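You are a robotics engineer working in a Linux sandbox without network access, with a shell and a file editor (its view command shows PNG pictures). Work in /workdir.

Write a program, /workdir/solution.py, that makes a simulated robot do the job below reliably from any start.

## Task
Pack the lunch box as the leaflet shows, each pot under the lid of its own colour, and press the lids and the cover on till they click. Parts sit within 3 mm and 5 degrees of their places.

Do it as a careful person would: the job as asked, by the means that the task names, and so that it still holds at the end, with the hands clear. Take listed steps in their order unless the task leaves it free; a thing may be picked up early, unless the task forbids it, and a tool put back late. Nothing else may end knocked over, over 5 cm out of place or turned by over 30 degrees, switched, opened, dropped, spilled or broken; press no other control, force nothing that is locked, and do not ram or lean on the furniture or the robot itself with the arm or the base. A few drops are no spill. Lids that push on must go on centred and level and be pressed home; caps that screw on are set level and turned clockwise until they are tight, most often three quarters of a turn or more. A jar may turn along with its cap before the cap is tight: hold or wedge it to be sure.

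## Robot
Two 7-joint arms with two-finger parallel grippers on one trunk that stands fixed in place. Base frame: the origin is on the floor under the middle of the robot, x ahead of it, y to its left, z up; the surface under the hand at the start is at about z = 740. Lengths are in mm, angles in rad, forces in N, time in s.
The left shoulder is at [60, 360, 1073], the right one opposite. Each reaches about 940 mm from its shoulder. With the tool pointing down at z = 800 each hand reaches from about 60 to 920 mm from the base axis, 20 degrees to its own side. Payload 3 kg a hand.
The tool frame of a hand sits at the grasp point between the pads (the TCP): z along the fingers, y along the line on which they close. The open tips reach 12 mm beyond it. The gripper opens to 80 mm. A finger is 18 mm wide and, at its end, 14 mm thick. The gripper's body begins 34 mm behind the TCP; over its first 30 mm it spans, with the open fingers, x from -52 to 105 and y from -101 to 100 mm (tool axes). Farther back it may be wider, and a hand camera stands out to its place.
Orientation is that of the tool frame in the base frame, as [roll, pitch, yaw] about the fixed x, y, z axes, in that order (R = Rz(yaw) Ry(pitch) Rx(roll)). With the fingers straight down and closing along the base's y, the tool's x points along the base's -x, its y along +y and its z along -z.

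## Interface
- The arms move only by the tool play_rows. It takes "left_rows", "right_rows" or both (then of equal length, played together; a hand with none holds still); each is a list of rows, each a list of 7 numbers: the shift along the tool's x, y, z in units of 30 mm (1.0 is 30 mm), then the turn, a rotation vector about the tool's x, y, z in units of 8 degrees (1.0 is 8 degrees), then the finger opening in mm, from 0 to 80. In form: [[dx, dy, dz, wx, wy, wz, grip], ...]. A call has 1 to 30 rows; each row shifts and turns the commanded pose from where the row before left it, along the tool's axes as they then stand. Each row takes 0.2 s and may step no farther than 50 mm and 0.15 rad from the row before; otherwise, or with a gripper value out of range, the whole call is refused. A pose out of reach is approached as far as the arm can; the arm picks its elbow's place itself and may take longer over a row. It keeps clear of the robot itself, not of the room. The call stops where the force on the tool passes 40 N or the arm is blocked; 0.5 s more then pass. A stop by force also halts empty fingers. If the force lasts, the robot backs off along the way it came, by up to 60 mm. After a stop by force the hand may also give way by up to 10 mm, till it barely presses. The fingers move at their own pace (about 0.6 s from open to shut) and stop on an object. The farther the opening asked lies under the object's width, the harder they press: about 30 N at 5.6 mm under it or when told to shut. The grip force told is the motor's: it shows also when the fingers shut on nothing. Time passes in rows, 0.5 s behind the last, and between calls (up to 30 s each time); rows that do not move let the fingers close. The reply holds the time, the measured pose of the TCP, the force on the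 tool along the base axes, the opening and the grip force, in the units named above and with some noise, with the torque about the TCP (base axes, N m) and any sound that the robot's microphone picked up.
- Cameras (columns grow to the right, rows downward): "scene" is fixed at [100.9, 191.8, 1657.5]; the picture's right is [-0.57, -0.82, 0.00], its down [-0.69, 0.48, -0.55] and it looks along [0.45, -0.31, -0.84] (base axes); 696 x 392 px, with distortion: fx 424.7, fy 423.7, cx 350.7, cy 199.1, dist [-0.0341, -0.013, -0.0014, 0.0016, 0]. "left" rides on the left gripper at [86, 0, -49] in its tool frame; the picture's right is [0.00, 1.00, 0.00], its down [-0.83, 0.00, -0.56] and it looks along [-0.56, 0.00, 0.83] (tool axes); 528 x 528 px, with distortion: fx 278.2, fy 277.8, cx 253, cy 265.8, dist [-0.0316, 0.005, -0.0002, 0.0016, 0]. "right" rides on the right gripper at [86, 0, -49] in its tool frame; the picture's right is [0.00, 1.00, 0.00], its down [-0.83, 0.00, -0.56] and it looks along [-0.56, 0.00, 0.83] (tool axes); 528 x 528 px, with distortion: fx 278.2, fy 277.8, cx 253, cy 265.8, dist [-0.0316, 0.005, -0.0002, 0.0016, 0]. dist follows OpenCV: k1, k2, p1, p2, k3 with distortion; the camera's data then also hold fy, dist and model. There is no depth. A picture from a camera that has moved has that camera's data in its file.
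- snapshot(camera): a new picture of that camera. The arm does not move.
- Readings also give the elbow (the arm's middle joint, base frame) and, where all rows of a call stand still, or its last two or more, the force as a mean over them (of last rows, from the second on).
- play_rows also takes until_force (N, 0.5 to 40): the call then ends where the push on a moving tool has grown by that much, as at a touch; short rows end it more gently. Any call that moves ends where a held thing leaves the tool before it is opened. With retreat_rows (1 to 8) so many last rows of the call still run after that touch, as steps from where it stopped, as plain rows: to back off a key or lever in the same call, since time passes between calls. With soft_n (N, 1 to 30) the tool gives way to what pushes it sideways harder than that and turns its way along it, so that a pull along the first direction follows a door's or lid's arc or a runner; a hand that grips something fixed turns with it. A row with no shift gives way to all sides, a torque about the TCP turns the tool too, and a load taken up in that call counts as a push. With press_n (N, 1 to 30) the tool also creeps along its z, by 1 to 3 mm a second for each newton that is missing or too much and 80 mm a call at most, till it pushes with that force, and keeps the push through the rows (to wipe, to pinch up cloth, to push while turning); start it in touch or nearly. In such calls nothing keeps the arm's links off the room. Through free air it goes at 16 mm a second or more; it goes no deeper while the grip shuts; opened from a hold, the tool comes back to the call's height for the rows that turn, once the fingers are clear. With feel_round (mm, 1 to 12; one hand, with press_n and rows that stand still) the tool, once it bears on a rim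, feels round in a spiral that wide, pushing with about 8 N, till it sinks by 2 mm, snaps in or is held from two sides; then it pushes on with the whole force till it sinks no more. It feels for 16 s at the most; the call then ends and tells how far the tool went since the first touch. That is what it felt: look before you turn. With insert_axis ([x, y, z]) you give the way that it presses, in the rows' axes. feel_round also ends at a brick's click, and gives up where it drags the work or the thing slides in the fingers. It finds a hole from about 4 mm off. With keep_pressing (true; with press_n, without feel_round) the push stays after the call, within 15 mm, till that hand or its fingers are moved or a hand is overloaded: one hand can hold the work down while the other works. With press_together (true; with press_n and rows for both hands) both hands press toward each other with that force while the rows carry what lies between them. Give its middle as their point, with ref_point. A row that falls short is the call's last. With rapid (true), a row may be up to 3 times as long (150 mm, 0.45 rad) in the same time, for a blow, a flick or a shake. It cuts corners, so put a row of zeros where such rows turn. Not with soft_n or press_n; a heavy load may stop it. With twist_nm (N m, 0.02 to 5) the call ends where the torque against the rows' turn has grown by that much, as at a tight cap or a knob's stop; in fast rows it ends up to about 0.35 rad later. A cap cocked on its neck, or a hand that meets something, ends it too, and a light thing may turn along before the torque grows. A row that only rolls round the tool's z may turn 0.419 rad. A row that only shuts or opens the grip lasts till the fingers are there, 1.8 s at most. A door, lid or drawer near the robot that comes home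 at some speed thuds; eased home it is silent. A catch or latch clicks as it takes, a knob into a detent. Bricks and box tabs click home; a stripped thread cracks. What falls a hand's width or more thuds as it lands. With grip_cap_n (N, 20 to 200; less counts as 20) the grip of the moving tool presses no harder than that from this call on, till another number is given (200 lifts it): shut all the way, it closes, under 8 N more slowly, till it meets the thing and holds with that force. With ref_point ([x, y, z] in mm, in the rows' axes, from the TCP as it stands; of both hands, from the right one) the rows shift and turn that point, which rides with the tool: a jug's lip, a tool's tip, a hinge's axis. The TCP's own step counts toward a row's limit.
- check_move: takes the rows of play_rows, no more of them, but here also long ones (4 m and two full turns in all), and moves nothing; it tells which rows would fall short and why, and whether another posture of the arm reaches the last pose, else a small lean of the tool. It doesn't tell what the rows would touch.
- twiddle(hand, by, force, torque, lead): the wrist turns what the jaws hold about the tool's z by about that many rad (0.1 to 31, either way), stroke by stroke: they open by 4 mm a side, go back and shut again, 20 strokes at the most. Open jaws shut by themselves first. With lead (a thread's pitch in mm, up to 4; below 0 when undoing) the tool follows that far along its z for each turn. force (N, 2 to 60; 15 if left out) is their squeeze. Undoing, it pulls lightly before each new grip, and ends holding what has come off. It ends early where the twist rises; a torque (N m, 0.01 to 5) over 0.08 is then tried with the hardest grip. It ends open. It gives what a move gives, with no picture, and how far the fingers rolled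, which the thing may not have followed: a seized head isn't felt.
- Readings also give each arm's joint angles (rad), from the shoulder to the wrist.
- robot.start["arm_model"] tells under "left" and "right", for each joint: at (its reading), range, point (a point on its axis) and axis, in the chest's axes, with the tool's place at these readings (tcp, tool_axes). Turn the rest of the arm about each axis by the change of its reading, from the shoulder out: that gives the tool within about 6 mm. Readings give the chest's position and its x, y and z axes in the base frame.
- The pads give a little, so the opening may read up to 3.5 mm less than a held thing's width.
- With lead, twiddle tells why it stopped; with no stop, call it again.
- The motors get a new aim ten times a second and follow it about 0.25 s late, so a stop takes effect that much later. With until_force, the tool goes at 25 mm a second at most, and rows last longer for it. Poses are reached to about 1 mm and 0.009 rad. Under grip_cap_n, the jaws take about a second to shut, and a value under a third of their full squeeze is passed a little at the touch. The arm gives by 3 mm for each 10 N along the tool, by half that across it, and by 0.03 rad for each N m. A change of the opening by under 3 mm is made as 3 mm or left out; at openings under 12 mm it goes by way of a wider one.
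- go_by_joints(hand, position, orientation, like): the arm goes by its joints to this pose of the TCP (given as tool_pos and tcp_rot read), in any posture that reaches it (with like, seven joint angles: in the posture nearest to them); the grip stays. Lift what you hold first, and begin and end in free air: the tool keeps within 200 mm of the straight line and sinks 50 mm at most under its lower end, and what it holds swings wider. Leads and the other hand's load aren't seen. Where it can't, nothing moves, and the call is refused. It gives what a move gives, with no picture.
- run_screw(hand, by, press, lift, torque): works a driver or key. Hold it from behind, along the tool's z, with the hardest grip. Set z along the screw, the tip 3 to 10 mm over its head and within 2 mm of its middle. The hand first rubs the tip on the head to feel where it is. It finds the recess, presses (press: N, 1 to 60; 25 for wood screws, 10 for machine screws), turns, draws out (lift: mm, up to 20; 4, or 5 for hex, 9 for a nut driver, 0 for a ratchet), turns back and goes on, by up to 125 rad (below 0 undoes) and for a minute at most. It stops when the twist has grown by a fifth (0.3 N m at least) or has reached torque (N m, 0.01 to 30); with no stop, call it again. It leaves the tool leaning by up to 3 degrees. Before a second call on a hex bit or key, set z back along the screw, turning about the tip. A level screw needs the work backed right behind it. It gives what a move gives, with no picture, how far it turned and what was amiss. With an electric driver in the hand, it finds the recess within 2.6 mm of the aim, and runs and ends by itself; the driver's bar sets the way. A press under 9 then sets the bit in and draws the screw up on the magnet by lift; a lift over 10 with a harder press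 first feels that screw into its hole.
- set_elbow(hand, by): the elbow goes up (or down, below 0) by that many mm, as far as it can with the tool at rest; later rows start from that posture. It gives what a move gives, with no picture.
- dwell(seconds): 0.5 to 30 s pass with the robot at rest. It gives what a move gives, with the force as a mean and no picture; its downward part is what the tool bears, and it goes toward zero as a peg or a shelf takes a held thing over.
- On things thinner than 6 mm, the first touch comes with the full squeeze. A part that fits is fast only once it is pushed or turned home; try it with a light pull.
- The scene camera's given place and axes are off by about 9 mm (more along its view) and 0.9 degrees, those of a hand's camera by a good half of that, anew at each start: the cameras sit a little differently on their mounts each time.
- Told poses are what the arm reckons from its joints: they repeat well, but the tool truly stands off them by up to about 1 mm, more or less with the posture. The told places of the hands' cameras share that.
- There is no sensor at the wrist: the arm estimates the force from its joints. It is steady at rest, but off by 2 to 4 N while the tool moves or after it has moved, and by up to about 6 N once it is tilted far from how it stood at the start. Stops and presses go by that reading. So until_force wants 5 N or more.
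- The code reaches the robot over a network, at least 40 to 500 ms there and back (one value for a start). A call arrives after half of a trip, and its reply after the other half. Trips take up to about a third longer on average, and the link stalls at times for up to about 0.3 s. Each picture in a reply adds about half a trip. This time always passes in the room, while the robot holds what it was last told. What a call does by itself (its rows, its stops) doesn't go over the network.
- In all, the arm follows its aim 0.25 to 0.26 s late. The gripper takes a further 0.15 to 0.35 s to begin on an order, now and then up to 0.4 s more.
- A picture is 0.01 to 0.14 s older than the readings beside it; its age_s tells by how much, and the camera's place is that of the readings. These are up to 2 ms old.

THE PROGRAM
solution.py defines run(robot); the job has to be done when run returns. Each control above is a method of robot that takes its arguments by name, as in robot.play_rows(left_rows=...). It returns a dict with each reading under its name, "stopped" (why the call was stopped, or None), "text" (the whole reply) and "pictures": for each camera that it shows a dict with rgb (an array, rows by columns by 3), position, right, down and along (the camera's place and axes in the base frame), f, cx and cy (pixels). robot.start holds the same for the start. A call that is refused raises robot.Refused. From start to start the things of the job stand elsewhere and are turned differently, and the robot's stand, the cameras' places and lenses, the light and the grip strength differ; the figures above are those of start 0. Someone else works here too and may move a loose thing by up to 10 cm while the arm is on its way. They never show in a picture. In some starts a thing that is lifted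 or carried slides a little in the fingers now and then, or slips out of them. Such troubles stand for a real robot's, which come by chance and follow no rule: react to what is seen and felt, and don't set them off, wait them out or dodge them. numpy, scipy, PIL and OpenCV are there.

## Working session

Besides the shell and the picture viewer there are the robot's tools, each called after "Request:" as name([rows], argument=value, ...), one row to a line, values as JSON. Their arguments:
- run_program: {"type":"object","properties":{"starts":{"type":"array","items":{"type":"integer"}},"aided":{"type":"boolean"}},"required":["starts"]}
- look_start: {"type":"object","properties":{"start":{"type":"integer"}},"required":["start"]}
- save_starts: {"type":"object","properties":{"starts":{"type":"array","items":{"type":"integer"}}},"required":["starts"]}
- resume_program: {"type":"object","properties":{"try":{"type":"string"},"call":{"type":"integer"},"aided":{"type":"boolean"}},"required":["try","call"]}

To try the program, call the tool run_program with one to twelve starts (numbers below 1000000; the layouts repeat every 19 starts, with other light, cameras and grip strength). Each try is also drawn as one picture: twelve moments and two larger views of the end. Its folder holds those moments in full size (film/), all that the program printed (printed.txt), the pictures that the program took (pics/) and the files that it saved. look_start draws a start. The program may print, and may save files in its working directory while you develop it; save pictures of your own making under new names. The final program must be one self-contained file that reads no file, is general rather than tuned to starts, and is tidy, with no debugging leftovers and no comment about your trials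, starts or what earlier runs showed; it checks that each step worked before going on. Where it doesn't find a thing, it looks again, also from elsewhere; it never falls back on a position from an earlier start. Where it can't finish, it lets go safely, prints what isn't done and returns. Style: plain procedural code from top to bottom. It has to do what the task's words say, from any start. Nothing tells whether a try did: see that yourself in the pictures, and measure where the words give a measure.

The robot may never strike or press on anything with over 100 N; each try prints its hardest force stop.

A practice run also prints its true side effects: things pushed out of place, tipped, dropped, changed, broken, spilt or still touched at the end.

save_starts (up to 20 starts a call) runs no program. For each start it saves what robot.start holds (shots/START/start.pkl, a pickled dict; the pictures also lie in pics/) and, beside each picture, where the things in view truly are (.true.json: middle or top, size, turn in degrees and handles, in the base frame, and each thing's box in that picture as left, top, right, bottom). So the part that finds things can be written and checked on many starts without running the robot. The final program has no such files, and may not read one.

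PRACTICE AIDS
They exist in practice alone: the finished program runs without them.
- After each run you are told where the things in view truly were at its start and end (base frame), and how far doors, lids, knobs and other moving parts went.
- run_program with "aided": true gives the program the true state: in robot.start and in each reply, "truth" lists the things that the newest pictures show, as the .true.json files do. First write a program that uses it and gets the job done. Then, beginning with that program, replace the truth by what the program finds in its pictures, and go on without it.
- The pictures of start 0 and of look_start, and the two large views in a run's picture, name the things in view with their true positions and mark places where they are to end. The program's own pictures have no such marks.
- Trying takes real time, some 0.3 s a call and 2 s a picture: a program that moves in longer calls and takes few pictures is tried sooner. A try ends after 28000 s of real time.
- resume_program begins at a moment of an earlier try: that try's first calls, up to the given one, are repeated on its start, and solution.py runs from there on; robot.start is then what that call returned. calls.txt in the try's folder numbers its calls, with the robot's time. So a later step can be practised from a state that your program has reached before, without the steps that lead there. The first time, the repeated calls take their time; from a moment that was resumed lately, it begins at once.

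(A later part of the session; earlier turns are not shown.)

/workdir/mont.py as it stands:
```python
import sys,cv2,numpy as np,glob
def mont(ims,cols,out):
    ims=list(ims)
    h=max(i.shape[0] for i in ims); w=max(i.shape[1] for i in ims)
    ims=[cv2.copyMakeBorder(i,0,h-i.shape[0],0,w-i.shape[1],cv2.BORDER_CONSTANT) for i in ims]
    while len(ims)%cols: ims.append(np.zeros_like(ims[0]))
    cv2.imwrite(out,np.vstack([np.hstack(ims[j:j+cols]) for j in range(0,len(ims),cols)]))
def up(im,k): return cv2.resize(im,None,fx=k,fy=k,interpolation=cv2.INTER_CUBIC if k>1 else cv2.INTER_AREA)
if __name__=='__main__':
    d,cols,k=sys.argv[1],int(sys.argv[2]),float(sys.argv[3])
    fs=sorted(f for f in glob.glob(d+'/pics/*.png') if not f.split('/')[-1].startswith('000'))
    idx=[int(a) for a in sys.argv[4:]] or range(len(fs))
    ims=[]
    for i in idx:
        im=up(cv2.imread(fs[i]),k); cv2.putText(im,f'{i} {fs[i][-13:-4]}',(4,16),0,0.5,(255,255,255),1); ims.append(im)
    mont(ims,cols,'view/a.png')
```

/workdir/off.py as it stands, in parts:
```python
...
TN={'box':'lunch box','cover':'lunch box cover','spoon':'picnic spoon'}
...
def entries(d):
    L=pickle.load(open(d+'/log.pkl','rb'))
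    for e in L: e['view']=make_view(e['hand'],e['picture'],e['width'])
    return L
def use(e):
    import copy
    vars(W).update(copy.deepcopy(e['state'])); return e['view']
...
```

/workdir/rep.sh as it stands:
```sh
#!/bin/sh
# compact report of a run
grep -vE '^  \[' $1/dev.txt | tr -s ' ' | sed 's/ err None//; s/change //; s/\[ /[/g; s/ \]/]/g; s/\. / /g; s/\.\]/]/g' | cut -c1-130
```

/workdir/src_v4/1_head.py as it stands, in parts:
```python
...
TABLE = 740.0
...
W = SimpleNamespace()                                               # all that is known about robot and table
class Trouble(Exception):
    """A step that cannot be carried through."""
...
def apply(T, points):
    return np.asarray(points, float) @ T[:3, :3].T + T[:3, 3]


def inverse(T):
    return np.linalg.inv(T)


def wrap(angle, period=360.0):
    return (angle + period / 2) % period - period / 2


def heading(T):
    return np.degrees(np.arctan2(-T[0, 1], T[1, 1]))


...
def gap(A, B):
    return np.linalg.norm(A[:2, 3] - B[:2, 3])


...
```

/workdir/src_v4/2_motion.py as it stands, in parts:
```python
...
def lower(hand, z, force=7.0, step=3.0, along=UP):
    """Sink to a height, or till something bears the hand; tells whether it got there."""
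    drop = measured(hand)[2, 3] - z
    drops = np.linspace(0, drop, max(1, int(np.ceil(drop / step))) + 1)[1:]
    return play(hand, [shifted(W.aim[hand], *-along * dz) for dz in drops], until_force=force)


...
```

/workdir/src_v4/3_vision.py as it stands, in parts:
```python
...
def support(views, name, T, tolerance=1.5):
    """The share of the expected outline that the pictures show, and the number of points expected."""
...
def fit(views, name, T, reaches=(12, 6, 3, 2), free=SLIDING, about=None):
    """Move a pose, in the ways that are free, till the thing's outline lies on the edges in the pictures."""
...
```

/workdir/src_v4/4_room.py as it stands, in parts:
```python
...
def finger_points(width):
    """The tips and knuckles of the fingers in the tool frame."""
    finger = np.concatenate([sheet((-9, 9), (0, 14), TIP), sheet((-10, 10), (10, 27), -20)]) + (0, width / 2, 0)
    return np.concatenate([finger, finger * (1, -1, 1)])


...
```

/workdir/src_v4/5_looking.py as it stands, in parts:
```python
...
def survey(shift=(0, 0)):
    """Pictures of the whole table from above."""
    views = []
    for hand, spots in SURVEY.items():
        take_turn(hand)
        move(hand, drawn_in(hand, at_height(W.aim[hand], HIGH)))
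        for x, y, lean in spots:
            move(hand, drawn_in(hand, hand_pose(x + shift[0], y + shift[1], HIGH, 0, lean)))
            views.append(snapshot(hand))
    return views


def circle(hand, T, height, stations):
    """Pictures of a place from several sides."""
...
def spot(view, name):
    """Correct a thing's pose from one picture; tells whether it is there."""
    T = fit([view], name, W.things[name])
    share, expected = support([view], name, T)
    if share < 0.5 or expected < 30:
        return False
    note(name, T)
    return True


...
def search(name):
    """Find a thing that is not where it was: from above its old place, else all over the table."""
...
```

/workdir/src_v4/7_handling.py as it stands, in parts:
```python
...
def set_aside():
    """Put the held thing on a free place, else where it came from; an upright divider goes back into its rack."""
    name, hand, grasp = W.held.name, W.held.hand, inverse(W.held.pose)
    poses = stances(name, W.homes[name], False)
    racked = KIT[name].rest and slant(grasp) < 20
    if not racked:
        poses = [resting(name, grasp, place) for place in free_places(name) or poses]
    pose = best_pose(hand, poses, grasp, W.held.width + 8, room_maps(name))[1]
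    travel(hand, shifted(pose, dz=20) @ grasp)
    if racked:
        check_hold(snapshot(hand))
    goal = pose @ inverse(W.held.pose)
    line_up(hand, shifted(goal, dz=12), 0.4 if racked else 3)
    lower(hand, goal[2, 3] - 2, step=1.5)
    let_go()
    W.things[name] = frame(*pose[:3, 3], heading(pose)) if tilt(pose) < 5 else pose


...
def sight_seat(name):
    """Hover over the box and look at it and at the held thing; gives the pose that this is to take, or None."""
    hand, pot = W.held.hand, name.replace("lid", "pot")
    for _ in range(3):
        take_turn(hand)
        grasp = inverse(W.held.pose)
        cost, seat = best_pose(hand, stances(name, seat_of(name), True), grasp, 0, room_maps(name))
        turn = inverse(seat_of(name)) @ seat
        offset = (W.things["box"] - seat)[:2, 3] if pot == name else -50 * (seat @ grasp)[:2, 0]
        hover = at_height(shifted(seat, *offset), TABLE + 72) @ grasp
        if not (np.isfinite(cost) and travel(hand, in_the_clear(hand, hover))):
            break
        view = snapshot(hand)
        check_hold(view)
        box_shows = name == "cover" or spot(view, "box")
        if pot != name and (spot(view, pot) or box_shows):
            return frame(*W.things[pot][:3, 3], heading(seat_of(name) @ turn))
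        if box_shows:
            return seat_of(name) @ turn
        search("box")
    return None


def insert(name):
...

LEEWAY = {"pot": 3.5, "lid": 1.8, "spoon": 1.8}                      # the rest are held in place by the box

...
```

```bash
cd /workdir && grep -n "TAKE blue lid left ferry" -A24 runs/022_start22/dev.txt | cut -c1-200; cat > t37.py <<'E'
from off import *
R={}
for d in sys.argv[1:]:
    L=entries(d); TR={}
    for e in L:
        for t in e['truth'] or []: TR[t['name']]=t
        if 'approach' not in e['tag']: continue
        v=use(e)
        for n in ('spoon','ice pack','cover'):
            if n in W.things and n not in W.packed and gap(W.things[n],v.tool)<25:
                T=fit([v],n,W.things[n])
                if support([v],n,T)[0]>0.7:
                    er=apply(inverse(T),TR[TN.get(n,n)]['centre'])[:2]; R.setdefault(n,[]).append(np.r_[er,wrap(heading(v.tool)-heading(T))])
for n,v in R.items():
    v=np.array(v); print(n,v[:,:2].mean(0),v[:,:2].std(0))
print(np.array(R['spoon']).T)
E
python3 t37.py runs/022_* runs/020_start2[024689]
```

```text
376:TAKE blue lid left ferry cost 95 slant 31/31 w 56 [900. 177. 740. -30.] 
377-  [307] take_turn>park>move r n=24 pos [ 377.6 -598.3 1021.2] F [ 0.2  1.6 -0.6] w 80.1 0.0
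378-  [308] approach>travel>move l n=23 pos [ 897.8  177.1 1022. ] F [-0.4 -0.2  1.2] w 68.1 0.1
379-  [309] approach>travel>move l n=9 pos [897.5 178.9 792.4] F [ 0.  -1.4  0.8] w 68.1 0.0
380-  [310] PIC 48 take>approach>approach
381-SPOT blue lid True 1.00/126 change [-1.1  0.5  0.  -0. ] err [ 0.5 -0.6  0. ] tilt 0/0
382-  [311] take>line_up>move l n=3 pos [897.1 179.4 783.6] F [ 0.2 -0.4  1.4] w 68.1 0.1 stopped in row 3 (left hand): the force on the tool changed by as much as was asked; the commanded pose now li
383-  [312] deliver>take>set_grip l n=3 pos [897.2 179.5 783.7] F [ 0.2 -0.2  0.7] w 68.1 0.0
384-  [313] deliver>take>move l n=3 pos [898.4 179.8 790.1] F [-0.2 -0.8  0. ] w 68.1 0.1
385-TAKE blue lid left drag cost 170 slant 28/28 w 0 [900. 178. 740. -30.] 
386-  [314] approach>travel>move l n=3 pos [898.8 179.7 826.4] F [ 0.4 -0.5  0.4] w 0.0 29.9
387-  [315] approach>travel>move l n=20 pos [887.3 180.7 826.4] F [ 0.4 -0.6  2.1] w 0.0 30.0
388-  [316] approach>travel>move l n=3 pos [887.  180.5 790.1] F [-0.1 -0.5  0.1] w 0.0 30.4
389-  [317] PIC 49 drag>approach>approach
390-SPOT blue lid True 0.94/101 change [-0.4 -0.2  0.  -0. ] err [ 0.2 -0.6  0. ] tilt 0/0
391-  [318] deliver>drag>move l n=4 pos [897.3 177.6 776.9] F [ 0.3 -1.1  1. ] w 0.0 30.1
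392-  [319] deliver>drag>lower l n=24 pos [897.9 177.9 769.1] F [ 0.1 -0.1  2. ] w 0.0 30.1 stopped in row 14 (left hand): the force on the tool changed by as much as was asked; the commanded pose now
393-  [320] deliver>drag>move l n=2 pos [898.  177.9 768.8] F [-0.2  0.   3.9] w 0.0 30.0
394-  [321] deliver>drag>move l n=21 pos [817.4 176.9 768.8] F [1.6 0.4 5.4] w 0.0 30.6
395-  [322] drag>rise>move l n=6 pos [817.5 175.9 806.7] F [ 0.4  0.1 -0.3] w 0.0 30.6
396-TAKE blue lid left pack cost 5 slant 0/0 w 56 [819. 177. 740. -30.] 
397-  [323] approach>travel>move l n=8 pos [ 818.3  176.  1008.5] F [ 0.5 -0.5  0.6] w 68.1 0.0
398-  [324] approach>travel>move l n=18 pos [ 809.2  179.6 1008.1] F [-0.1  0.2 -0.1] w 68.1 0.0
399-  [325] approach>travel>move l n=9 pos [818.4 176.6 791. ] F [0.2 0.2 0.3] w 68.1 0.0
400-  [326] PIC 50 take>approach>approach
ice pack [-0.03 -0.11] [0.65 0.7 ]
spoon [-0.45  0.17] [0.91 0.88]
cover [-0.01 -0.03] [0.67 0.84]
[[  -1.07   -1.17    0.44   -1.26    0.46    0.77   -1.56   -0.35   -0.53    0.45    0.21   -2.59   -1.33    0.      0.22    0.57   -0.04   -0.04   -0.3    -1.92]
 [   0.4     0.69   -0.4     1.31   -0.83   -1.28    1.09    0.05    1.13    0.72    0.23   -0.15    1.21    1.31   -0.56    0.79    0.8    -0.63   -1.47   -0.94]
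 [ 179.81    0.04  179.59    0.26  -80.43    0.25  179.96  179.62  179.9  -179.55 -179.89 -179.82    0.1    -0.06  179.8  -179.48   -0.31  179.93  179.95   -0.  ]]
```

```bash
cd /workdir && for d in runs/022_start{32,49,55} runs/021_start41 runs/020_start{22,32}; do echo == $d; grep -n -E "left the tool" -B5 $d/dev.txt | grep -v DROP | cut -c1-150 | tail -7; done; grep -h "HOLD" runs/022_*/dev.txt | tr -s ' ' | awk '{print}' | python3 -c "
import sys,re
for l in sys.stdin:
    v=[float(x) for x in re.search(r'\[(.*?)\]',l).group(1).split()]
    if max(map(abs,v))>1.6: print(l.strip())"
```

```text
== runs/022_start32
264-  [222] deliver>take>line_up r n=4 pos [ 482.  -118.7  798.1] F [ 0.8 -0.6 -0.2] w 61.1 0.1
265-  [223] deliver>take>lower r n=5 pos [ 481.8 -118.9  784.9] F [-0.9 -1.3 -2.5] w 61.1 0.0
266-  [224] take>shut_on>set_grip r n=3 pos [ 481.7 -118.8  785. ] F [-1.  -1.3 -2.4] w 47.6 34.4
267-  [225] deliver>rise>move r n=7 pos [ 481.4 -118.5  809.2] F [ 0.9 -0.7 -0.7] w 47.6 34.9
268-  [226] sight_seat>travel>move r n=3 pos [ 481.6 -119.2  856.6] F [ 0.6  0.7 -2.7] w 47.6 35.0
269:  [227] sight_seat>travel>move r n=9 pos [ 577.3 -154.1  857.1] F [ 0.5 -0.6 -1.4] w 16.6 0.2 stopped in row 4 (right hand): the held thing left t
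== runs/022_start49
262-  [218] deliver>take>line_up l n=4 pos [796.6 229.2 768. ] F [-2.4 -1.2 -1. ] w 68.0 0.1
263-  [219] deliver>take>lower l n=5 pos [796.7 229.6 753.3] F [-3.3 -1.9  0.1] w 68.0 0.0
264-  [220] take>shut_on>set_grip l n=3 pos [796.6 229.5 753.3] F [-3.3 -1.9  0.2] w 54.3 42.1
265-  [221] deliver>rise>move l n=7 pos [796.9 229.7 777.6] F [-3.3  0.4 -0.7] w 54.3 41.8
266-  [222] sight_seat>travel>move l n=4 pos [797.1 229.4 838.5] F [-2.7 -1.7  0.5] w 54.3 41.9
267:  [223] sight_seat>travel>move l n=15 pos [747.2  90.8 839.1] F [-4.5 -1.2 -1.2] w 0.0 21.9 stopped in row 7 (left hand): the held thing left the 
== runs/022_start55
168-  [145] deliver>take>line_up r n=4 pos [ 515.4 -121.5  797.8] F [ 0.7 -0.4  0.6] w 60.9 0.0
169-  [146] deliver>take>line_up r n=4 pos [ 516.8 -122.3  797.5] F [ 1.4 -0.9 -2.9] w 60.9 0.0
170-  [147] deliver>take>line_up r n=4 pos [ 517.3 -122.8  797.5] F [ 1.7 -1.  -1.6] w 60.9 0.1
171-  [148] deliver>take>lower r n=5 pos [ 517.4 -122.5  784.9] F [ 2.   0.  -0.8] w 60.9 0.1
172-  [149] take>shut_on>set_grip r n=3 pos [ 516.9 -122.5  785. ] F [ 1.   0.  -1.3] w 48.1 35.1
173:  [150] deliver>rise>move r n=7 pos [ 516.8 -122.2  808.3] F [ 0.3 -1.3 -2. ] w 38.0 0.0 stopped in row 6 (right hand): the held thing left the to
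== runs/021_start41
818-  [768] take>line_up>move l n=3 pos [ 503.5 -169.3  807.8] F [ 0.6  0.  -1.6] w 39.9 0.1
819-  [769] deliver>take>line_up l n=4 pos [ 503.  -169.2  798.3] F [ 0.2  0.2 -1.7] w 39.9 0.0
820-  [770] deliver>take>lower l n=5 pos [ 504.4 -169.9  784.9] F [ 1.5  1.8 -0.3] w 39.9 0.0
821-  [771] take>shut_on>set_grip l n=3 pos [ 504.4 -169.7  784.6] F [ 1.6  1.9 -0.2] w 30.9 43.6
822-  [772] deliver>rise>move l n=7 pos [ 504.8 -169.5  809.3] F [-1.6  0.7 -2.5] w 30.9 43.9
823:  [773] hand_over>travel>move l n=4 pos [ 504.6 -169.5  896.3] F [ 1.2  1.4 -1.9] w 0.0 33.8 stopped in row 4 (left hand): the held thing left the
== runs/020_start22
162-  [144] pack>take>line_up r n=4 pos [ 502.5 -326.7  790.8] F [0.9 0.9 0.2] w 16.1 0.0
163-  [145] pack>take>lower r n=6 pos [ 502.1 -326.8  774.6] F [1.1 0.9 0.2] w 16.1 0.0
164-  [146] pack>take>set_grip r n=3 pos [ 502.3 -326.8  774.7] F [1.3 0.9 0.3] w 3.1 39.3
165-  [147] pack>rise>move r n=7 pos [ 502.2 -326.9  797.9] F [ 1.5 -1.1  0.2] w 3.1 38.8
166-  [148] insert>travel>move r n=3 pos [ 502.1 -326.3  842.2] F [ 0.7  1.3 -1.4] w 3.1 39.2
167:  [149] insert>travel>move r n=8 pos [ 532.7 -224.9  842.6] F [ 1.4 -0.3 -0.1] w 0.0 30.7 stopped in row 4 (right hand): the held thing left the t
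== runs/020_start32
--
622-  [515] pack>take>line_up r n=4 pos [ 554.3 -526.3  767.7] F [ 0.2 -1.6 -3. ] w 24.2 0.0
623-  [516] pack>take>lower r n=4 pos [ 554.2 -526.3  758.3] F [ 0.  -0.6 -0.4] w 24.2 0.0
624-  [517] pack>take>set_grip r n=3 pos [ 554.3 -526.3  758.2] F [ 0.  -0.6 -0.4] w 11.2 35.1
625-  [518] pack>rise>move r n=7 pos [ 553.7 -525.9  782.5] F [ 0.1 -0.2 -1.8] w 11.2 35.5
626-  [519] insert>travel>move r n=3 pos [ 554.1 -526.8  830.4] F [ 0.3 -0.9 -2.1] w 11.2 34.7
627:  [520] insert>travel>move r n=13 pos [ 647.3 -290.   829.7] F [ 0.  -0.1 -2.2] w 0.0 26.4 stopped in row 9 (right hand): the held thing left the 
HOLD spoon [-1.8 0.8 0. -0.4] 0.81/54 err [-1.9 0.3 1.8] tilt 0/1
HOLD cover [ 3. 0.1 -2.7 0.4] 1.00/80 err [-0.8 2.8 -2.1] tilt 1/0
HOLD white divider [-2. -0.4 0. -0.4] 0.98/123 err [-0.3 1.3 -0.3] tilt 0/0
HOLD yellow pot [ 2.1 -0.2 -2.7 -0. ] 0.99/143 err [-0.9 -1.8 -1.7] tilt 0/0
```

```bash
cd /workdir && python3 - <<'E'
import re
def sub(f,a,b):
    s=open(f).read(); assert s.count(a)==1,(f,a,s.count(a)); open(f,'w').write(s.replace(a,b))
sub('src/5_looking.py','''    share, expected = support([view], name, T)
    if share < 0.5''','''    share, expected = support([view], name, T, 3.0)
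    if share < 0.5''')
sub('src/7_handling.py','''    share, expected = support([view], name, T)
    error =''','''    share, expected = support([view], name, T, 2.5)
    error =''')
sub('src/7_handling.py','''    lower(hand, goal[2, 3] - 2, step=1.5)
''','''    spare = apply(goal, finger_points(W.held.width))[:, 2].min() - TABLE
    lower(hand, goal[2, 3] - min(2, spare - 2), step=1.5)
''')
sub('src/7_handling.py','"lid": 1.8, "spoon": 1.8}','"lid": 1.4, "spoon": 1.8}')
sub('src/7_handling.py','''            return view
        search("box")
    raise Trouble("the box was lost from sight")
''','''            break
        search("box")
    return view
''')
E
./cfg.sh "CONFIG.update(drops=lambda rng: [str(rng.choice(COLOURS))+' pot', str(rng.choice(COLOURS))+' lid']+[str(n) for n in rng.choice(['ice pack','spoon','cover'],2,replace=False)], go_on=True)"
```

```text
(no output)
```

Request:
run_program(starts=[77,81,83,85,86,88,89,90], aided=true)

```text
start 77: the program ran to its end; ended at 5735 s after 3473 calls; force stops 0; side effects: none; picture: runs/023_start77/film.png
truly, at the start (base frame, mm): lunch box middle [691.0, -109.0, 753.0], turned 164.0 degrees; white divider middle [477.0, -349.0, 760.0], turned -101.0 degrees; orange divider middle [518.0, -357.0, 760.0], turned -101.0 degrees; red pot middle [391.0, -181.0, 761.0], turned 17.0 degrees; yellow pot middle [693.0, 48.0, 761.0], turned 165.0 degrees; green pot middle [494.0, -135.0, 761.0], turned -71.0 degrees; blue pot middle [581.0, 192.0, 761.0], turned -176.0 degrees; ice pack middle [623.0, -339.0, 757.0], turned -3.0 degrees; picnic spoon middle [579.0, -492.0, 746.0], turned -1.0 degrees; red lid middle [351.0, 174.0, 746.0], turned -11.0 degrees; yellow lid middle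 [735.0, 160.0, 746.0], turned -123.0 degrees; green lid middle [364.0, -96.0, 746.0], turned -96.0 degrees; blue lid middle [895.0, 144.0, 746.0], turned 101.0 degrees; lunch box cover middle [746.0, -317.0, 768.0], turned -93.0 degrees; grinding cone middle [530.0, 285.0, 753.0], turned -90.0 degrees; dome nut middle [592.0, 285.0, 751.0], turned -90.0 degrees
truly, at the end (base frame, mm): lunch box middle [289.0, -128.0, 753.0], turned 121.0 degrees; white divider middle [303.0, -150.0, 760.0], turned 121.0 degrees; red pot middle [295.0, -195.0, 765.0], turned -58.0 degrees; ice pack middle [484.0, 86.0, 757.0], turned 0.0 degrees; picnic spoon middle [406.0, -30.0, 746.0], turned 73.0 degrees; red lid middle [295.0, -195.0, 783.0], turned -54.0 degrees; green lid middle [414.0, -120.0, 746.0], turned 29.0 degrees; lunch box cover middle [634.0, -157.0, 768.0], turned -117.0 degrees; napkin middle [423.0, -649.0, 759.0], its own corners [[512.0, -609.0, 741.0], [508.0, -707.0, 744.0], [405.0, -742.0, 741.0], [366.0, -538.0, 743.0]], 25% lying open; thumb nut middle [530.0, 410.0, 746.0], turned -90.0 degrees; bearing bush middle [587.0, 410.0, 749.0], turned -90.0 degrees; thumb nut middle [530.0, 352.0, 746.0], turned -90.0 degrees; slotted block middle [497.0, -353.0, 746.0], turned -101.0 degrees; mill case middle [690.0, 535.0, 825.0], turned -90.0 degrees; pillar middle [659.0, 400.0, 781.0], turned -90.0 degrees; copper spacer middle [587.0, 352.0, 744.0], turned -90.0 degrees

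start 81: the program ran to its end; ended at 1742 s after 829 calls; force stops 0; side effects: none; picture: runs/023_start81/film.png
truly, at the start (base frame, mm): lunch box middle [677.0, -13.0, 753.0], turned -92.0 degrees; white divider middle [549.0, -208.0, 760.0], turned -94.0 degrees; orange divider middle [591.0, -211.0, 760.0], turned -94.0 degrees; red pot middle [673.0, 191.0, 761.0], turned 31.0 degrees; yellow pot middle [513.0, -61.0, 761.0], turned -10.0 degrees; green pot middle [809.0, -81.0, 761.0], turned 43.0 degrees; blue pot middle [473.0, 174.0, 761.0], turned -61.0 degrees; ice pack middle [649.0, -241.0, 757.0], turned 0.0 degrees; picnic spoon middle [427.0, -203.0, 746.0], turned -79.0 degrees; red lid middle [575.0, 194.0, 746.0], turned -143.0 degrees; yellow lid middle [800.0, 100.0, 746.0], turned 66.0 degrees; green lid middle [500.0, 69.0, 746.0], turned -80.0 degrees; blue lid middle [876.0, 287.0, 746.0], turned -112.0 degrees; lunch box cover middle [769.0, -262.0, 768.0], turned -97.0 degrees; grinding cone middle [580.0, 385.0, 753.0], turned -90.0 degrees; thumb nut middle [580.0, 452.0, 746.0], turned -90.0 degrees
truly, at the end (base frame, mm): lunch box middle [679.0, -12.0, 753.0], turned -92.0 degrees; blue lid middle [648.0, -19.0, 783.0], turned -143.0 degrees; lunch box cover middle [679.0, -12.0, 787.0], turned -92.0 degrees; napkin middle [473.0, -549.0, 759.0], its own corners [[562.0, -509.0, 741.0], [558.0, -607.0, 744.0], [455.0, -642.0, 741.0], [416.0, -438.0, 743.0]], 25% lying open; thumb nut middle [580.0, 510.0, 746.0], turned -90.0 degrees; thumb nut middle [580.0, 452.0, 746.0], turned -90.0 degrees; grinding cone middle [580.0, 385.0, 753.0], turned -90.0 degrees; red slat middle [410.0, -870.0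, 746.0], turned -92.0 degrees; red slat middle [470.0, -870.0, 746.0], turned -89.0 degrees; red slat middle [530.0, -870.0, 746.0], turned -86.0 degrees

start 83: the program ran to its end; ended at 1589 s after 822 calls; force stops 0; side effects: none; picture: runs/023_start83/film.png
truly, at the start (base frame, mm): lunch box middle [694.0, -88.0, 753.0], turned 174.0 degrees; white divider middle [570.0, -330.0, 760.0], turned -75.0 degrees; orange divider middle [611.0, -320.0, 760.0], turned -75.0 degrees; red pot middle [545.0, -74.0, 761.0], turned 3.0 degrees; yellow pot middle [432.0, 122.0, 761.0], turned -50.0 degrees; green pot middle [613.0, 177.0, 761.0], turned 71.0 degrees; blue pot middle [403.0, -56.0, 761.0], turned 129.0 degrees; ice pack middle [590.0, -463.0, 757.0], turned -67.0 degrees; picnic spoon middle [479.0, -187.0, 746.0], turned -130.0 degrees; red lid middle [731.0, 72.0, 746.0], turned -157.0 degrees; yellow lid middle [850.0, 165.0, 746.0], turned 12.0 degrees; green lid middle [826.0, 62.0, 746.0], turned 55.0 degrees; blue lid middle [581.0, 59.0, 746.0], turned -43.0 degrees; lunch box cover middle [764.0, -304.0, 768.0], turned -90.0 degrees; grinding cone middle [580.0, 285.0, 753.0], turned -90.0 degrees; dome nut middle [642.0, 285.0, 751.0], turned -90.0 degrees
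truly, at the end (base frame, mm): lunch box middle [696.0, -88.0, 753.0], turned 174.0 degrees; orange divider middle [722.0, -91.0, 760.0], turned -96.0 degrees; red pot middle [751.0, -125.0, 765.0], turned -33.0 degrees; yellow pot middle [686.0, -119.0, 765.0], turned -114.0 degrees; green pot middle [757.0, -64.0, 765.0], turned 5.0 degrees; red lid middle [751.0, -125.0, 783.0], turned 133.0 degrees; yellow lid middle [686.0, -119.0, 783.0], turned -49.0 degrees; green lid middle [757.0, -64.0, 783.0], turned -38.0 degrees; lunch box cover middle [696.0, -88.0, 787.0], turned 174.0 degrees; napkin middle [473.0, -649.0, 759.0], its own corners [[562.0, -609.0, 741.0], [558.0, -707.0, 744.0], [455.0, -742.0, 741.0], [416.0, -538.0, 743.0]], 25% lying open; slotted block middle [591.0, -325.0, 746.0], turned -75.0 degrees; mill case middle [740.0, 535.0, 825.0], turned -90.0 degrees

start 85: the program ran to its end; ended at 1129 s after 637 calls; force stops 0; side effects: none; picture: runs/023_start85/film.png
truly, at the start (base frame, mm): lunch box middle [662.0, -89.0, 753.0], turned 8.0 degrees; white divider middle [439.0, -267.0, 760.0], turned -80.0 degrees; orange divider middle [481.0, -260.0, 760.0], turned -80.0 degrees; red pot middle [557.0, 164.0, 761.0], turned -53.0 degrees; yellow pot middle [453.0, -56.0, 761.0], turned 150.0 degrees; green pot middle [672.0, 77.0, 761.0], turned 24.0 degrees; blue pot middle [897.0, 203.0, 761.0], turned -173.0 degrees; ice pack middle [464.0, -137.0, 757.0], turned 91.0 degrees; picnic spoon middle [395.0, -417.0, 746.0], turned -4.0 degrees; red lid middle [760.0, 118.0, 746.0], turned -108.0 degrees; yellow lid middle [768.0, 216.0, 746.0], turned 15.0 degrees; green lid middle [342.0, -62.0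, 746.0], turned 65.0 degrees; blue lid middle [572.0, 73.0, 746.0], turned 170.0 degrees; lunch box cover middle [683.0, -350.0, 768.0], turned -167.0 degrees; crank grip middle [650.0, 283.0, 758.0], turned -90.0 degrees; dome nut middle [592.0, 335.0, 751.0], turned -90.0 degrees
truly, at the end (base frame, mm): lunch box middle [662.0, -89.0, 753.0], turned 8.0 degrees; white divider middle [635.0, -93.0, 760.0], turned -172.0 degrees; orange divider middle [635.0, -93.0, 760.0], turned -82.0 degrees; red pot middle [598.0, -67.0, 765.0], turned -88.0 degrees; yellow pot middle [664.0, -58.0, 765.0], turned 114.0 degrees; green pot middle [607.0, -129.0, 765.0], turned -5.0 degrees; blue pot middle [673.0, -119.0, 765.0], turned 88.0 degrees; ice pack middle [726.0, -80.0, 761.0], turned -172.0 degrees; picnic spoon middle [726.0, -82.0, 779.0], turned 8.0 degrees; red lid middle [598.0, -67.0, 783.0], turned 158.0 degrees; yellow lid middle [664.0, -58.0, 783.0], turned 34.0 degrees; green lid middle [607.0, -129.0, 783.0], turned 23.0 degrees; blue lid middle [673.0, -119.0, 783.0], turned 132.0 degrees; lunch box cover middle [662.0, -89.0, 787.0], turned -172.0 degrees; napkin middle [423.0, -599.0, 759.0], its own corners [[512.0, -559.0, 741.0], [508.0, -657.0, 744.0], [405.0, -692.0, 741.0], [366.0, -488.0, 743.0]], 25% lying open; thumb nut middle [530.0, 460.0, 746.0], turned -90.0 degrees

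start 86: the program ran to its end; ended at 1392 s after 766 calls; force stops 0; side effects: none; picture: runs/023_start86/film.png
truly, at the start (base frame, mm): lunch box middle [677.0, -212.0, 753.0], turned -8.0 degrees; white divider middle [513.0, -430.0, 760.0], turned -81.0 degrees; orange divider middle [554.0, -423.0, 760.0], turned -81.0 degrees; red pot middle [536.0, 21.0, 761.0], turned 91.0 degrees; yellow pot middle [342.0, 55.0, 761.0], turned -135.0 degrees; green pot middle [443.0, 19.0, 761.0], turned 97.0 degrees; blue pot middle [718.0, 34.0, 761.0], turned -147.0 degrees; ice pack middle [394.0, -442.0, 757.0], turned 24.0 degrees; picnic spoon middle [456.0, -288.0, 746.0], turned -136.0 degrees; red lid middle [472.0, -133.0, 746.0], turned -25.0 degrees; yellow lid middle [732.0, 135.0, 746.0], turned 73.0 degrees; green lid middle [589.0, -65.0, 746.0], turned 62.0 degrees; blue lid middle [856.0, 82.0, 746.0], turned 135.0 degrees; lunch box cover middle [699.0, -465.0, 768.0], turned -117.0 degrees; grinding cone middle [530.0, 235.0, 753.0], turned -90.0 degrees; dome nut middle [592.0, 235.0, 751.0], turned -90.0 degrees
truly, at the end (base frame, mm): lunch box middle [678.0, -213.0, 753.0], turned -8.0 degrees; white divider middle [651.0, -209.0, 760.0], turned 172.0 degrees; orange divider middle [651.0, -209.0, 760.0], turned -98.0 degrees; red pot middle [623.0, -172.0, 765.0], turned 48.0 degrees; yellow pot middle [687.0, -183.0, 765.0], turned 157.0 degrees; green pot middle [613.0, -235.0, 765.0], turned 166.0 degrees; blue pot middle [679.0, -244.0, 765.0], turned 171.0 degrees; ice pack middle [743.0, -222.0, 761.0], turned -8.0 degrees; picnic spoon middle [743.0, -223.0, 779.0], turned -8.0 degrees; red lid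 middle [623.0, -172.0, 783.0], turned -56.0 degrees; yellow lid middle [687.0, -183.0, 783.0], turned -35.0 degrees; green lid middle [613.0, -235.0, 783.0], turned 28.0 degrees; blue lid middle [679.0, -244.0, 783.0], turned 41.0 degrees; lunch box cover middle [678.0, -213.0, 787.0], turned 172.0 degrees; napkin middle [423.0, -699.0, 759.0], its own corners [[512.0, -659.0, 741.0], [508.0, -757.0, 744.0], [405.0, -792.0, 741.0], [366.0, -588.0, 743.0]], 25% lying open; slotted block middle [533.0, -426.0, 746.0], turned -81.0 degrees

start 88: the program ran to its end; ended at 1291 s after 661 calls; force stops 0; side effects: none; picture: runs/023_start88/film.png
truly, at the start (base frame, mm): lunch box middle [614.0, -50.0, 753.0], turned -83.0 degrees; white divider middle [505.0, -277.0, 760.0], turned -90.0 degrees; orange divider middle [547.0, -277.0, 760.0], turned -90.0 degrees; red pot middle [446.0, 9.0, 761.0], turned -24.0 degrees; yellow pot middle [394.0, 94.0, 761.0], turned 56.0 degrees; green pot middle [453.0, -144.0, 761.0], turned -7.0 degrees; blue pot middle [555.0, 147.0, 761.0], turned 97.0 degrees; ice pack middle [623.0, -302.0, 757.0], turned -1.0 degrees; picnic spoon middle [589.0, -435.0, 746.0], turned 18.0 degrees; red lid middle [894.0, 192.0, 746.0], turned 5.0 degrees; yellow lid middle [756.0, -3.0, 746.0], turned 135.0 degrees; green lid middle [679.0, 135.0, 746.0], turned 6.0 degrees; blue lid middle [765.0, 121.0, 746.0], turned 100.0 degrees; lunch box cover middle [734.0, -304.0, 768.0], turned -90.0 degrees; crank grip middle [650.0, 283.0, 758.0], turned -90.0 degrees; slotted block middle [526.0, -277.0, 746.0], turned -90.0 degrees
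truly, at the end (base frame, mm): lunch box middle [615.0, -50.0, 753.0], turned -83.0 degrees; white divider middle [612.0, -24.0, 760.0], turned -83.0 degrees; orange divider middle [612.0, -23.0, 760.0], turned -173.0 degrees; yellow pot middle [647.0, -54.0, 765.0], turned 3.0 degrees; green pot middle [577.0, 6.0, 765.0], turned -28.0 degrees; blue pot middle [586.0, -61.0, 765.0], turned 64.0 degrees; ice pack middle [624.0, -115.0, 761.0], turned -83.0 degrees; picnic spoon middle [623.0, -114.0, 779.0], turned -83.0 degrees; red lid middle [638.0, 12.0, 783.0], turned 30.0 degrees; yellow lid middle [647.0, -54.0, 783.0], turned -140.0 degrees; green lid middle [577.0, 6.0, 783.0], turned 120.0 degrees; blue lid middle [586.0, -61.0, 783.0], turned 33.0 degrees; lunch box cover middle [615.0, -50.0, 787.0], turned -83.0 degrees; napkin middle [423.0, -599.0, 759.0], its own corners [[512.0, -559.0, 741.0], [508.0, -657.0, 744.0], [405.0, -692.0, 741.0], [366.0, -488.0, 743.0]], 25% lying open; thumb nut middle [530.0, 460.0, 746.0], turned -90.0 degrees; thumb nut middle [530.0, 402.0, 746.0], turned -90.0 degrees

start 89: the program ran to its end; ended at 1149 s after 666 calls; force stops 0; side effects: none; picture: runs/023_start89/film.png
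truly, at the start (base frame, mm): lunch box middle [684.0, -193.0, 753.0], turned 5.0 degrees; white divider middle [544.0, -405.0, 760.0], turned -75.0 degrees; orange divider middle [584.0, -395.0, 760.0], turned -75.0 degrees; red pot middle [817.0, 55.0, 761.0], turned -71.0 degrees; yellow pot middle [435.0, -16.0, 761.0], turned 95.0 degrees; green pot middle [474.0, -219.0, 761.0], turned 112.0 degrees; blue pot middle [482.0, -119.0, 761.0], turned 121.0 degrees; ice pack middle [388.0, -221.0, 757.0], turned 167.0 degrees; picnic spoon middle [556.0, -525.0, 746.0], turned -74.0 degrees; red lid middle [692.0, 110.0, 746.0], turned -66.0 degrees; yellow lid middle [800.0, -58.0, 746.0], turned 1.0 degrees; green lid middle [501.0, 128.0, 746.0], turned -27.0 degrees; blue lid middle [600.0, 4.0, 746.0], turned 166.0 degrees; lunch box cover middle [757.0, -391.0, 768.0], turned -94.0 degrees; slotted block middle [564.0, -400.0, 746.0], turned -75.0 degrees; grinding cone middle [580.0, 235.0, 753.0], turned -90.0 degrees
truly, at the end (base frame, mm): lunch box middle [685.0, -193.0, 753.0], turned 5.0 degrees; white divider middle [659.0, -196.0, 760.0], turned -175.0 degrees; orange divider middle [658.0, -196.0, 760.0], turned -85.0 degrees; red pot middle [622.0, -168.0, 765.0], turned -106.0 degrees; yellow pot middle [688.0, -163.0, 765.0], turned 63.0 degrees; green pot middle [628.0, -229.0, 765.0], turned 148.0 degrees; blue pot middle [693.0, -224.0, 765.0], turned 143.0 degrees; ice pack middle [750.0, -188.0, 761.0], turned -175.0 degrees; picnic spoon middle [750.0, -189.0, 779.0], turned 5.0 degrees; red lid middle [622.0, -168.0, 783.0], turned -138.0 degrees; yellow lid middle [688.0, -163.0, 783.0], turned 45.0 degrees; green lid middle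 [628.0, -229.0, 783.0], turned -66.0 degrees; blue lid middle [693.0, -224.0, 783.0], turned 140.0 degrees; lunch box cover middle [685.0, -193.0, 787.0], turned -175.0 degrees; napkin middle [473.0, -699.0, 759.0], its own corners [[562.0, -659.0, 741.0], [558.0, -757.0, 744.0], [455.0, -792.0, 741.0], [416.0, -588.0, 743.0]], 25% lying open; slotted block middle [564.0, -400.0, 746.0], turned -75.0 degrees

start 90: the program ran to its end; ended at 1490 s after 767 calls; force stops 0; side effects: none; picture: runs/023_start90/film.png
truly, at the start (base frame, mm): lunch box middle [612.0, -124.0, 753.0], turned 18.0 degrees; white divider middle [560.0, -357.0, 760.0], turned -80.0 degrees; orange divider middle [601.0, -349.0, 760.0], turned -80.0 degrees; red pot middle [719.0, 69.0, 761.0], turned -94.0 degrees; yellow pot middle [634.0, 115.0, 761.0], turned -41.0 degrees; green pot middle [522.0, 16.0, 761.0], turned -169.0 degrees; blue pot middle [640.0, 203.0, 761.0], turned -52.0 degrees; ice pack middle [723.0, -303.0, 757.0], turned -1.0 degrees; picnic spoon middle [691.0, -429.0, 746.0], turned -12.0 degrees; red lid middle [803.0, 125.0, 746.0], turned 176.0 degrees; yellow lid middle [844.0, -56.0, 746.0], turned -123.0 degrees; green lid middle [839.0, 28.0, 746.0], turned 179.0 degrees; blue lid middle [794.0, -155.0, 746.0], turned -36.0 degrees; lunch box cover middle [832.0, -358.0, 768.0], turned -90.0 degrees; grinding cone middle [630.0, 285.0, 753.0], turned -90.0 degrees; dome nut middle [692.0, 285.0, 751.0], turned -90.0 degrees
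truly, at the end (base frame, mm): lunch box middle [613.0, -125.0, 753.0], turned 18.0 degrees; white divider middle [587.0, -133.0, 760.0], turned -162.0 degrees; orange divider middle [587.0, -132.0, 760.0], turned -72.0 degrees; red pot middle [546.0, -114.0, 765.0], turned -136.0 degrees; yellow pot middle [610.0, -94.0, 765.0], turned -73.0 degrees; green pot middle [566.0, -172.0, 765.0], turned 166.0 degrees; blue pot middle [628.0, -152.0, 765.0], turned -107.0 degrees; ice pack middle [674.0, -105.0, 761.0], turned 18.0 degrees; picnic spoon middle [676.0, -106.0, 779.0], turned 18.0 degrees; red lid middle [546.0, -114.0, 783.0], turned 135.0 degrees; yellow lid middle [610.0, -94.0, 783.0], turned 165.0 degrees; green lid middle [566.0, -172.0, 783.0], turned 71.0 degrees; blue lid middle [628.0, -152.0, 783.0], turned -38.0 degrees; lunch box cover middle [613.0, -125.0, 787.0], turned -162.0 degrees; napkin middle [523.0, -649.0, 759.0], its own corners [[612.0, -609.0, 741.0], [608.0, -707.0, 744.0], [505.0, -742.0, 741.0], [466.0, -538.0, 743.0]], 25% lying open; thumb nut middle [630.0, 410.0, 746.0], turned -90.0 degrees
```

```bash
cd /workdir; for d in runs/023_start{81,83,85,86,88,89,90}; do echo "== $d"; cat $d/printed.txt | head -5; ./rep.sh $d | grep -E 'FINAL|SLIP|DROP|FOUND|TROUBLE|HANDED|drag|ferry|False|Traceback|PASS'; done
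```

```text
== runs/023_start81
TAKE green pot right ferry cost 30 slant 12/12 w 49 [809 -80 740 46] 
DROP blue pot 8 11
FOUND blue pot pics 38-46 [664 -24 764 -112] err [-1.5 0.6 0.9] tilt 60/60 in box 11s
TAKE blue pot left ferry cost 17 slant 30/31 w 49 [664 -24 764 1] 
TAKE blue lid left ferry cost 52 slant 12/12 w 56 [875 287 740 -30] 
DROP blue lid 2 9
FOUND blue lid pics 66-74 [561 -27 740 168] err [-1 0.7 0] tilt 0/0 12s
DROP ice pack 5 13
FOUND ice pack pics 79-87 [674 -142 753 26] err [-0.3 0.1 -0.8] tilt 19/19 10s
TAKE ice pack right ferry cost 10 slant 0/19 w 47 [674 -142 753 26] 
DROP cover 2 10
FOUND cover pics 101-109 [727 -182 761 81] err [-1.2 -0.1 0.1] tilt 11/11 4s
TAKE cover right ferry cost 6 slant 0/11 w 14 [727 -182 761 81] 
FINAL wd 0.6/0/-0 od 0.4/0/-0 rp 0.9/0 yp 0.5/0 gp 1.5/0 bp 1.3/0 rl 0.9/0 yl 0.5/0 gl 1.5/0 bl 1.3/0 ip 1.7/0/-0 ss 3.0/1/-179/T1
== runs/023_start83
DROP green pot 5 11
FOUND green pot pics 34-42 [750 17 764 179] err [1.8 -2.5 -0.5] tilt 90/90 5s
TAKE green pot right ferry cost 46 slant 50/40 w 49 [750 17 764 -1] 
FOUND green pot pics 44-52 [750 17 764 176] err [1.8 -2.5 -0.4] tilt 90/90 4s
TAKE green pot left ferry cost 51 slant 60/30 w 49 [750 17 764 -0] 
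FOUND green pot pics 54-62 [750 17 764 166] err [1.7 -2.8 -0.5] tilt 90/90 4s
TAKE green pot left ferry cost 123 slant 60/30 w 49 [750 17 764 -1] 
FOUND green pot pics 64-72 [507 -84 782 -172] err [1.4 -1.2 0] tilt 180/180 2s
TAKE green pot right ferry cost 60 slant 180/0 w 49 [507 -84 782 98] PASS
HANDED True
TAKE red lid left ferry cost 17 slant 0/0 w 56 [731 71 740 -56] 
TAKE yellow lid left ferry cost 49 slant 12/12 w 56 [851 163 740 -30] 
DROP yellow lid 0 9
FOUND yellow lid pics 86-94 [534 -82 740 157] err [1.3 -0.6 0] tilt 0/0 7s
TAKE green lid left ferry cost 44 slant 24/24 w 56 [827 60 740 -33] 
DROP ice pack 9 14
FOUND ice pack pics 110-118 [660 -179 767 68] err [0.6 -0.6 0.2] tilt 30/30 9s
TAKE ice pack right ferry cost 15 slant 0/30 w 47 [660 -179 767 68] 
DROP spoon 2 9
FOUND spoon pics 124-132 [557 -154 740 -59] err [0.6 -0.9 0] tilt 0/0 10s
FINAL wd 0.8/0/-0 od 0.5/0/-0 rp 1.1/0 yp 0.9/0 gp 1.5/0 bp 0.7/0 rl 1.1/0 yl 0.9/0 gl 1.5/0 bl 0.7/0 ip 0.4/0/-0 ss 0.4/1/-0 cc 0
== runs/023_start85
DROP green pot 3 7
FOUND green pot pics 34-42 [674 -45 785 149] err [0.9 -0.7 -0.5] tilt 0/0 in box 3s
TAKE green pot right ferry cost 0 slant 0/0 w 49 [674 -45 785 117] 
TAKE blue pot left ferry cost 50 slant 31/31 w 49 [898 202 740 -27] 
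DROP yellow lid 3 12
FOUND yellow lid pics 55-63 [742 96 740 131] err [0.9 0.4 0] tilt 0/0 10s
DROP ice pack 9 14
FOUND ice pack pics 74-82 [622 -102 789 78] err [0.8 -0.1 0.4] tilt 0/0 in box 11s
TAKE ice pack right ferry cost 0 slant 0/0 w 47 [622 -102 789 78] 
DROP spoon 10 16
FOUND spoon pics 88-96 [568 -184 740 174] err [0.2 0.6 0] tilt 0/0 5s
TAKE spoon right drag cost 23 slant 0/0 w 0 [568 -184 740 174] 
FINAL wd 0.9/0/-0 od 0.9/0/-0 rp 0.8/0 yp 0.6/0 gp 1.0/0 bp 0.3/0 rl 0.8/0 yl 0.6/0 gl 1.0/0 bl 0.3/0 ip 0.8/0/-0 ss 2.5/1/-0 cc 0
== runs/023_start86
DROP green pot 5 12
FOUND green pot pics 34-42 [541 -167 782 -18] err [0.5 0.1 0] tilt 180/180 4s
TAKE green pot left ferry cost 60 slant 180/0 w 49 [541 -167 782 -108] PASS
HANDED True
TAKE yellow lid left ferry cost 25 slant 0/0 w 56 [733 135 740 30] 
DROP yellow lid 1 10
FOUND yellow lid pics 57-65 [537 -81 740 75] err [-0.2 0 0] tilt 0/0 9s
TAKE blue lid left ferry cost 50 slant 31/31 w 56 [858 81 740 -48] 
FOUND ice pack pics 79-87 [662 -206 789 84] err [-0.1 0.5 0.1] tilt 0/0 in box 12s
TAKE ice pack right ferry cost 0 slant 0/0 w 47 [662 -206 789 84] 
DROP spoon 11 17
FOUND spoon pics 93-101 [632 -225 789 56] err [-0.1 0.2 -0.6] tilt 0/0 in box 12s
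TAKE spoon right ferry cost 1 slant 0/0 w 12 [632 -225 789 56] 
DROP cover 4 10
FOUND cover pics 108-116 [690 -287 764 23] err [0.6 0 -0.1] tilt 21/22 5s
TAKE cover right ferry cost 11 slant 0/21 w 14 [690 -287 764 23] 
SLIP cover
FOUND cover pics 120-128 [520 -45 740 75] err [0.4 0.2 0.5] tilt 0/0 1s
FINAL wd 0.9/0/0 od 0.9/0/0 rp 1.9/0 yp 2.0/0 gp 1.8/0 bp 1.2/0 rl 1.9/0 yl 2.0/0 gl 1.8/0 bl 1.2/0 ip 0.5/0/0 ss 0.6/1/0 cc 0.0/1
== runs/023_start88
DROP yellow pot 1 10
FOUND yellow pot pics 31-39 [453 55 740 46] err [0.1 -0.6 0] tilt 0/0 11s
TAKE red lid left ferry cost 52 slant 31/31 w 56 [895 192 740 -48] 
SPOT box False 0.00/0 [0 0 0 -0] err [0.1 -1.2 0] tilt 0/0
DROP yellow lid 2 6
FOUND yellow lid pics 54-62 [708 -10 740 97] err [0.2 -1 0] tilt 0/0 11s
DROP spoon 11 14
FOUND spoon pics 78-86 [608 -76 789 16] err [-0.3 -1.2 -0.7] tilt 0/0 in box 13s
TAKE spoon right ferry cost 1 slant 0/0 w 12 [608 -76 789 16] 
DROP cover 2 11
FOUND cover pics 97-105 [692 -224 761 90] err [-1.1 -0.5 0.5] tilt 12/12 4s
TAKE cover right ferry cost 6 slant 0/12 w 14 [692 -224 761 90] 
FINAL wd 0.3/0/-0 od 0.8/0/-0 rp 0.9/0 yp 1.4/0 gp 0.9/0 bp 1.1/0 rl 0.9/0 yl 1.4/0 gl 0.9/0 bl 1.1/0 ip 0.9/0/-0 ss 0.9/1/-0 cc 0
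== runs/023_start89
TAKE red pot left ferry cost 31 slant 12/12 w 49 [818 55 740 -42] 
SPOT red pot False 0.00/140 [0 0 0 -0] err [52.9 35.1 0] tilt 0/0
FOUND red pot pics 28-36 [744 5 740 169] err [0.2 0.2 0] tilt 0/0 7s
DROP blue pot 2 9
FOUND blue pot pics 47-55 [549 -142 740 168] err [0.4 -0.3 0] tilt 0/0 11s
DROP red lid 7 13
FOUND red lid pics 60-68 [625 -93 740 84] err [0.8 0.2 0] tilt 0/0 7s
TAKE yellow lid right ferry cost 30 slant 12/12 w 56 [801 -58 740 20] 
DROP spoon 7 13
FOUND spoon pics 86-94 [647 -315 740 35] err [0.6 0.2 0] tilt 0/0 10s
DROP cover 6 12
FOUND cover pics 102-110 [706 -245 764 24] err [0.8 -0.4 -0.1] tilt 22/22 in box 4s
TAKE cover right ferry cost 11 slant 0/22 w 14 [706 -245 764 24] 
FINAL wd 0.7/0/-0 od 1.0/0/-0 rp 1.3/0 yp 1.7/0 gp 0.6/0 bp 1.5/0 rl 1.3/0 yl 1.7/0 gl 0.6/0 bl 1.5/0 ip 0.8/0/-0 ss 1.7/1/-0 cc 0
== runs/023_start90
SLIP white divider
FOUND white divider pics 22-30 [566 -332 753 91] err [0.2 -0.8 -0.4] tilt 0/0 8s
DROP yellow pot 1 10
FOUND yellow pot pics 41-49 [637 63 740 73] err [1 -0.3 0] tilt 0/0 12s
TAKE yellow lid right ferry cost 48 slant 24/24 w 56 [846 -57 740 45] 
TAKE green lid left ferry cost 44 slant 24/24 w 56 [840 28 740 -34] 
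DROP green lid 4 7
FOUND green lid pics 69-77 [559 -105 789 131] err [0.9 -0.4 0.1] tilt 0/0 in box 3s
TAKE green lid left ferry cost 0 slant 0/0 w 56 [559 -105 789 -70] 
TAKE ice pack right drag cost 23 slant 0/0 w 0 [724 -303 740 89] 
DROP ice pack 1 7
FOUND ice pack pics 87-95 [676 -214 754 59] err [0.5 -0.1 0.3] tilt 16/16 10s
TAKE ice pack right ferry cost 8 slant 0/16 w 47 [676 -214 754 59] 
DROP cover 6 12
FOUND cover pics 109-117 [805 -322 740 80] err [1.2 -0.3 0.5] tilt 0/0 3s
FINAL wd 0.9/0/0 od 1.4/0/0 rp 1.1/0 yp 0.6/0 gp 0.6/0 bp 0.9/0 rl 1.1/0 yl 0.6/0 gl 0.6/0 bl 0.9/0 ip 1.3/0/0 ss 1.2/1/0 cc 0.0/1
```

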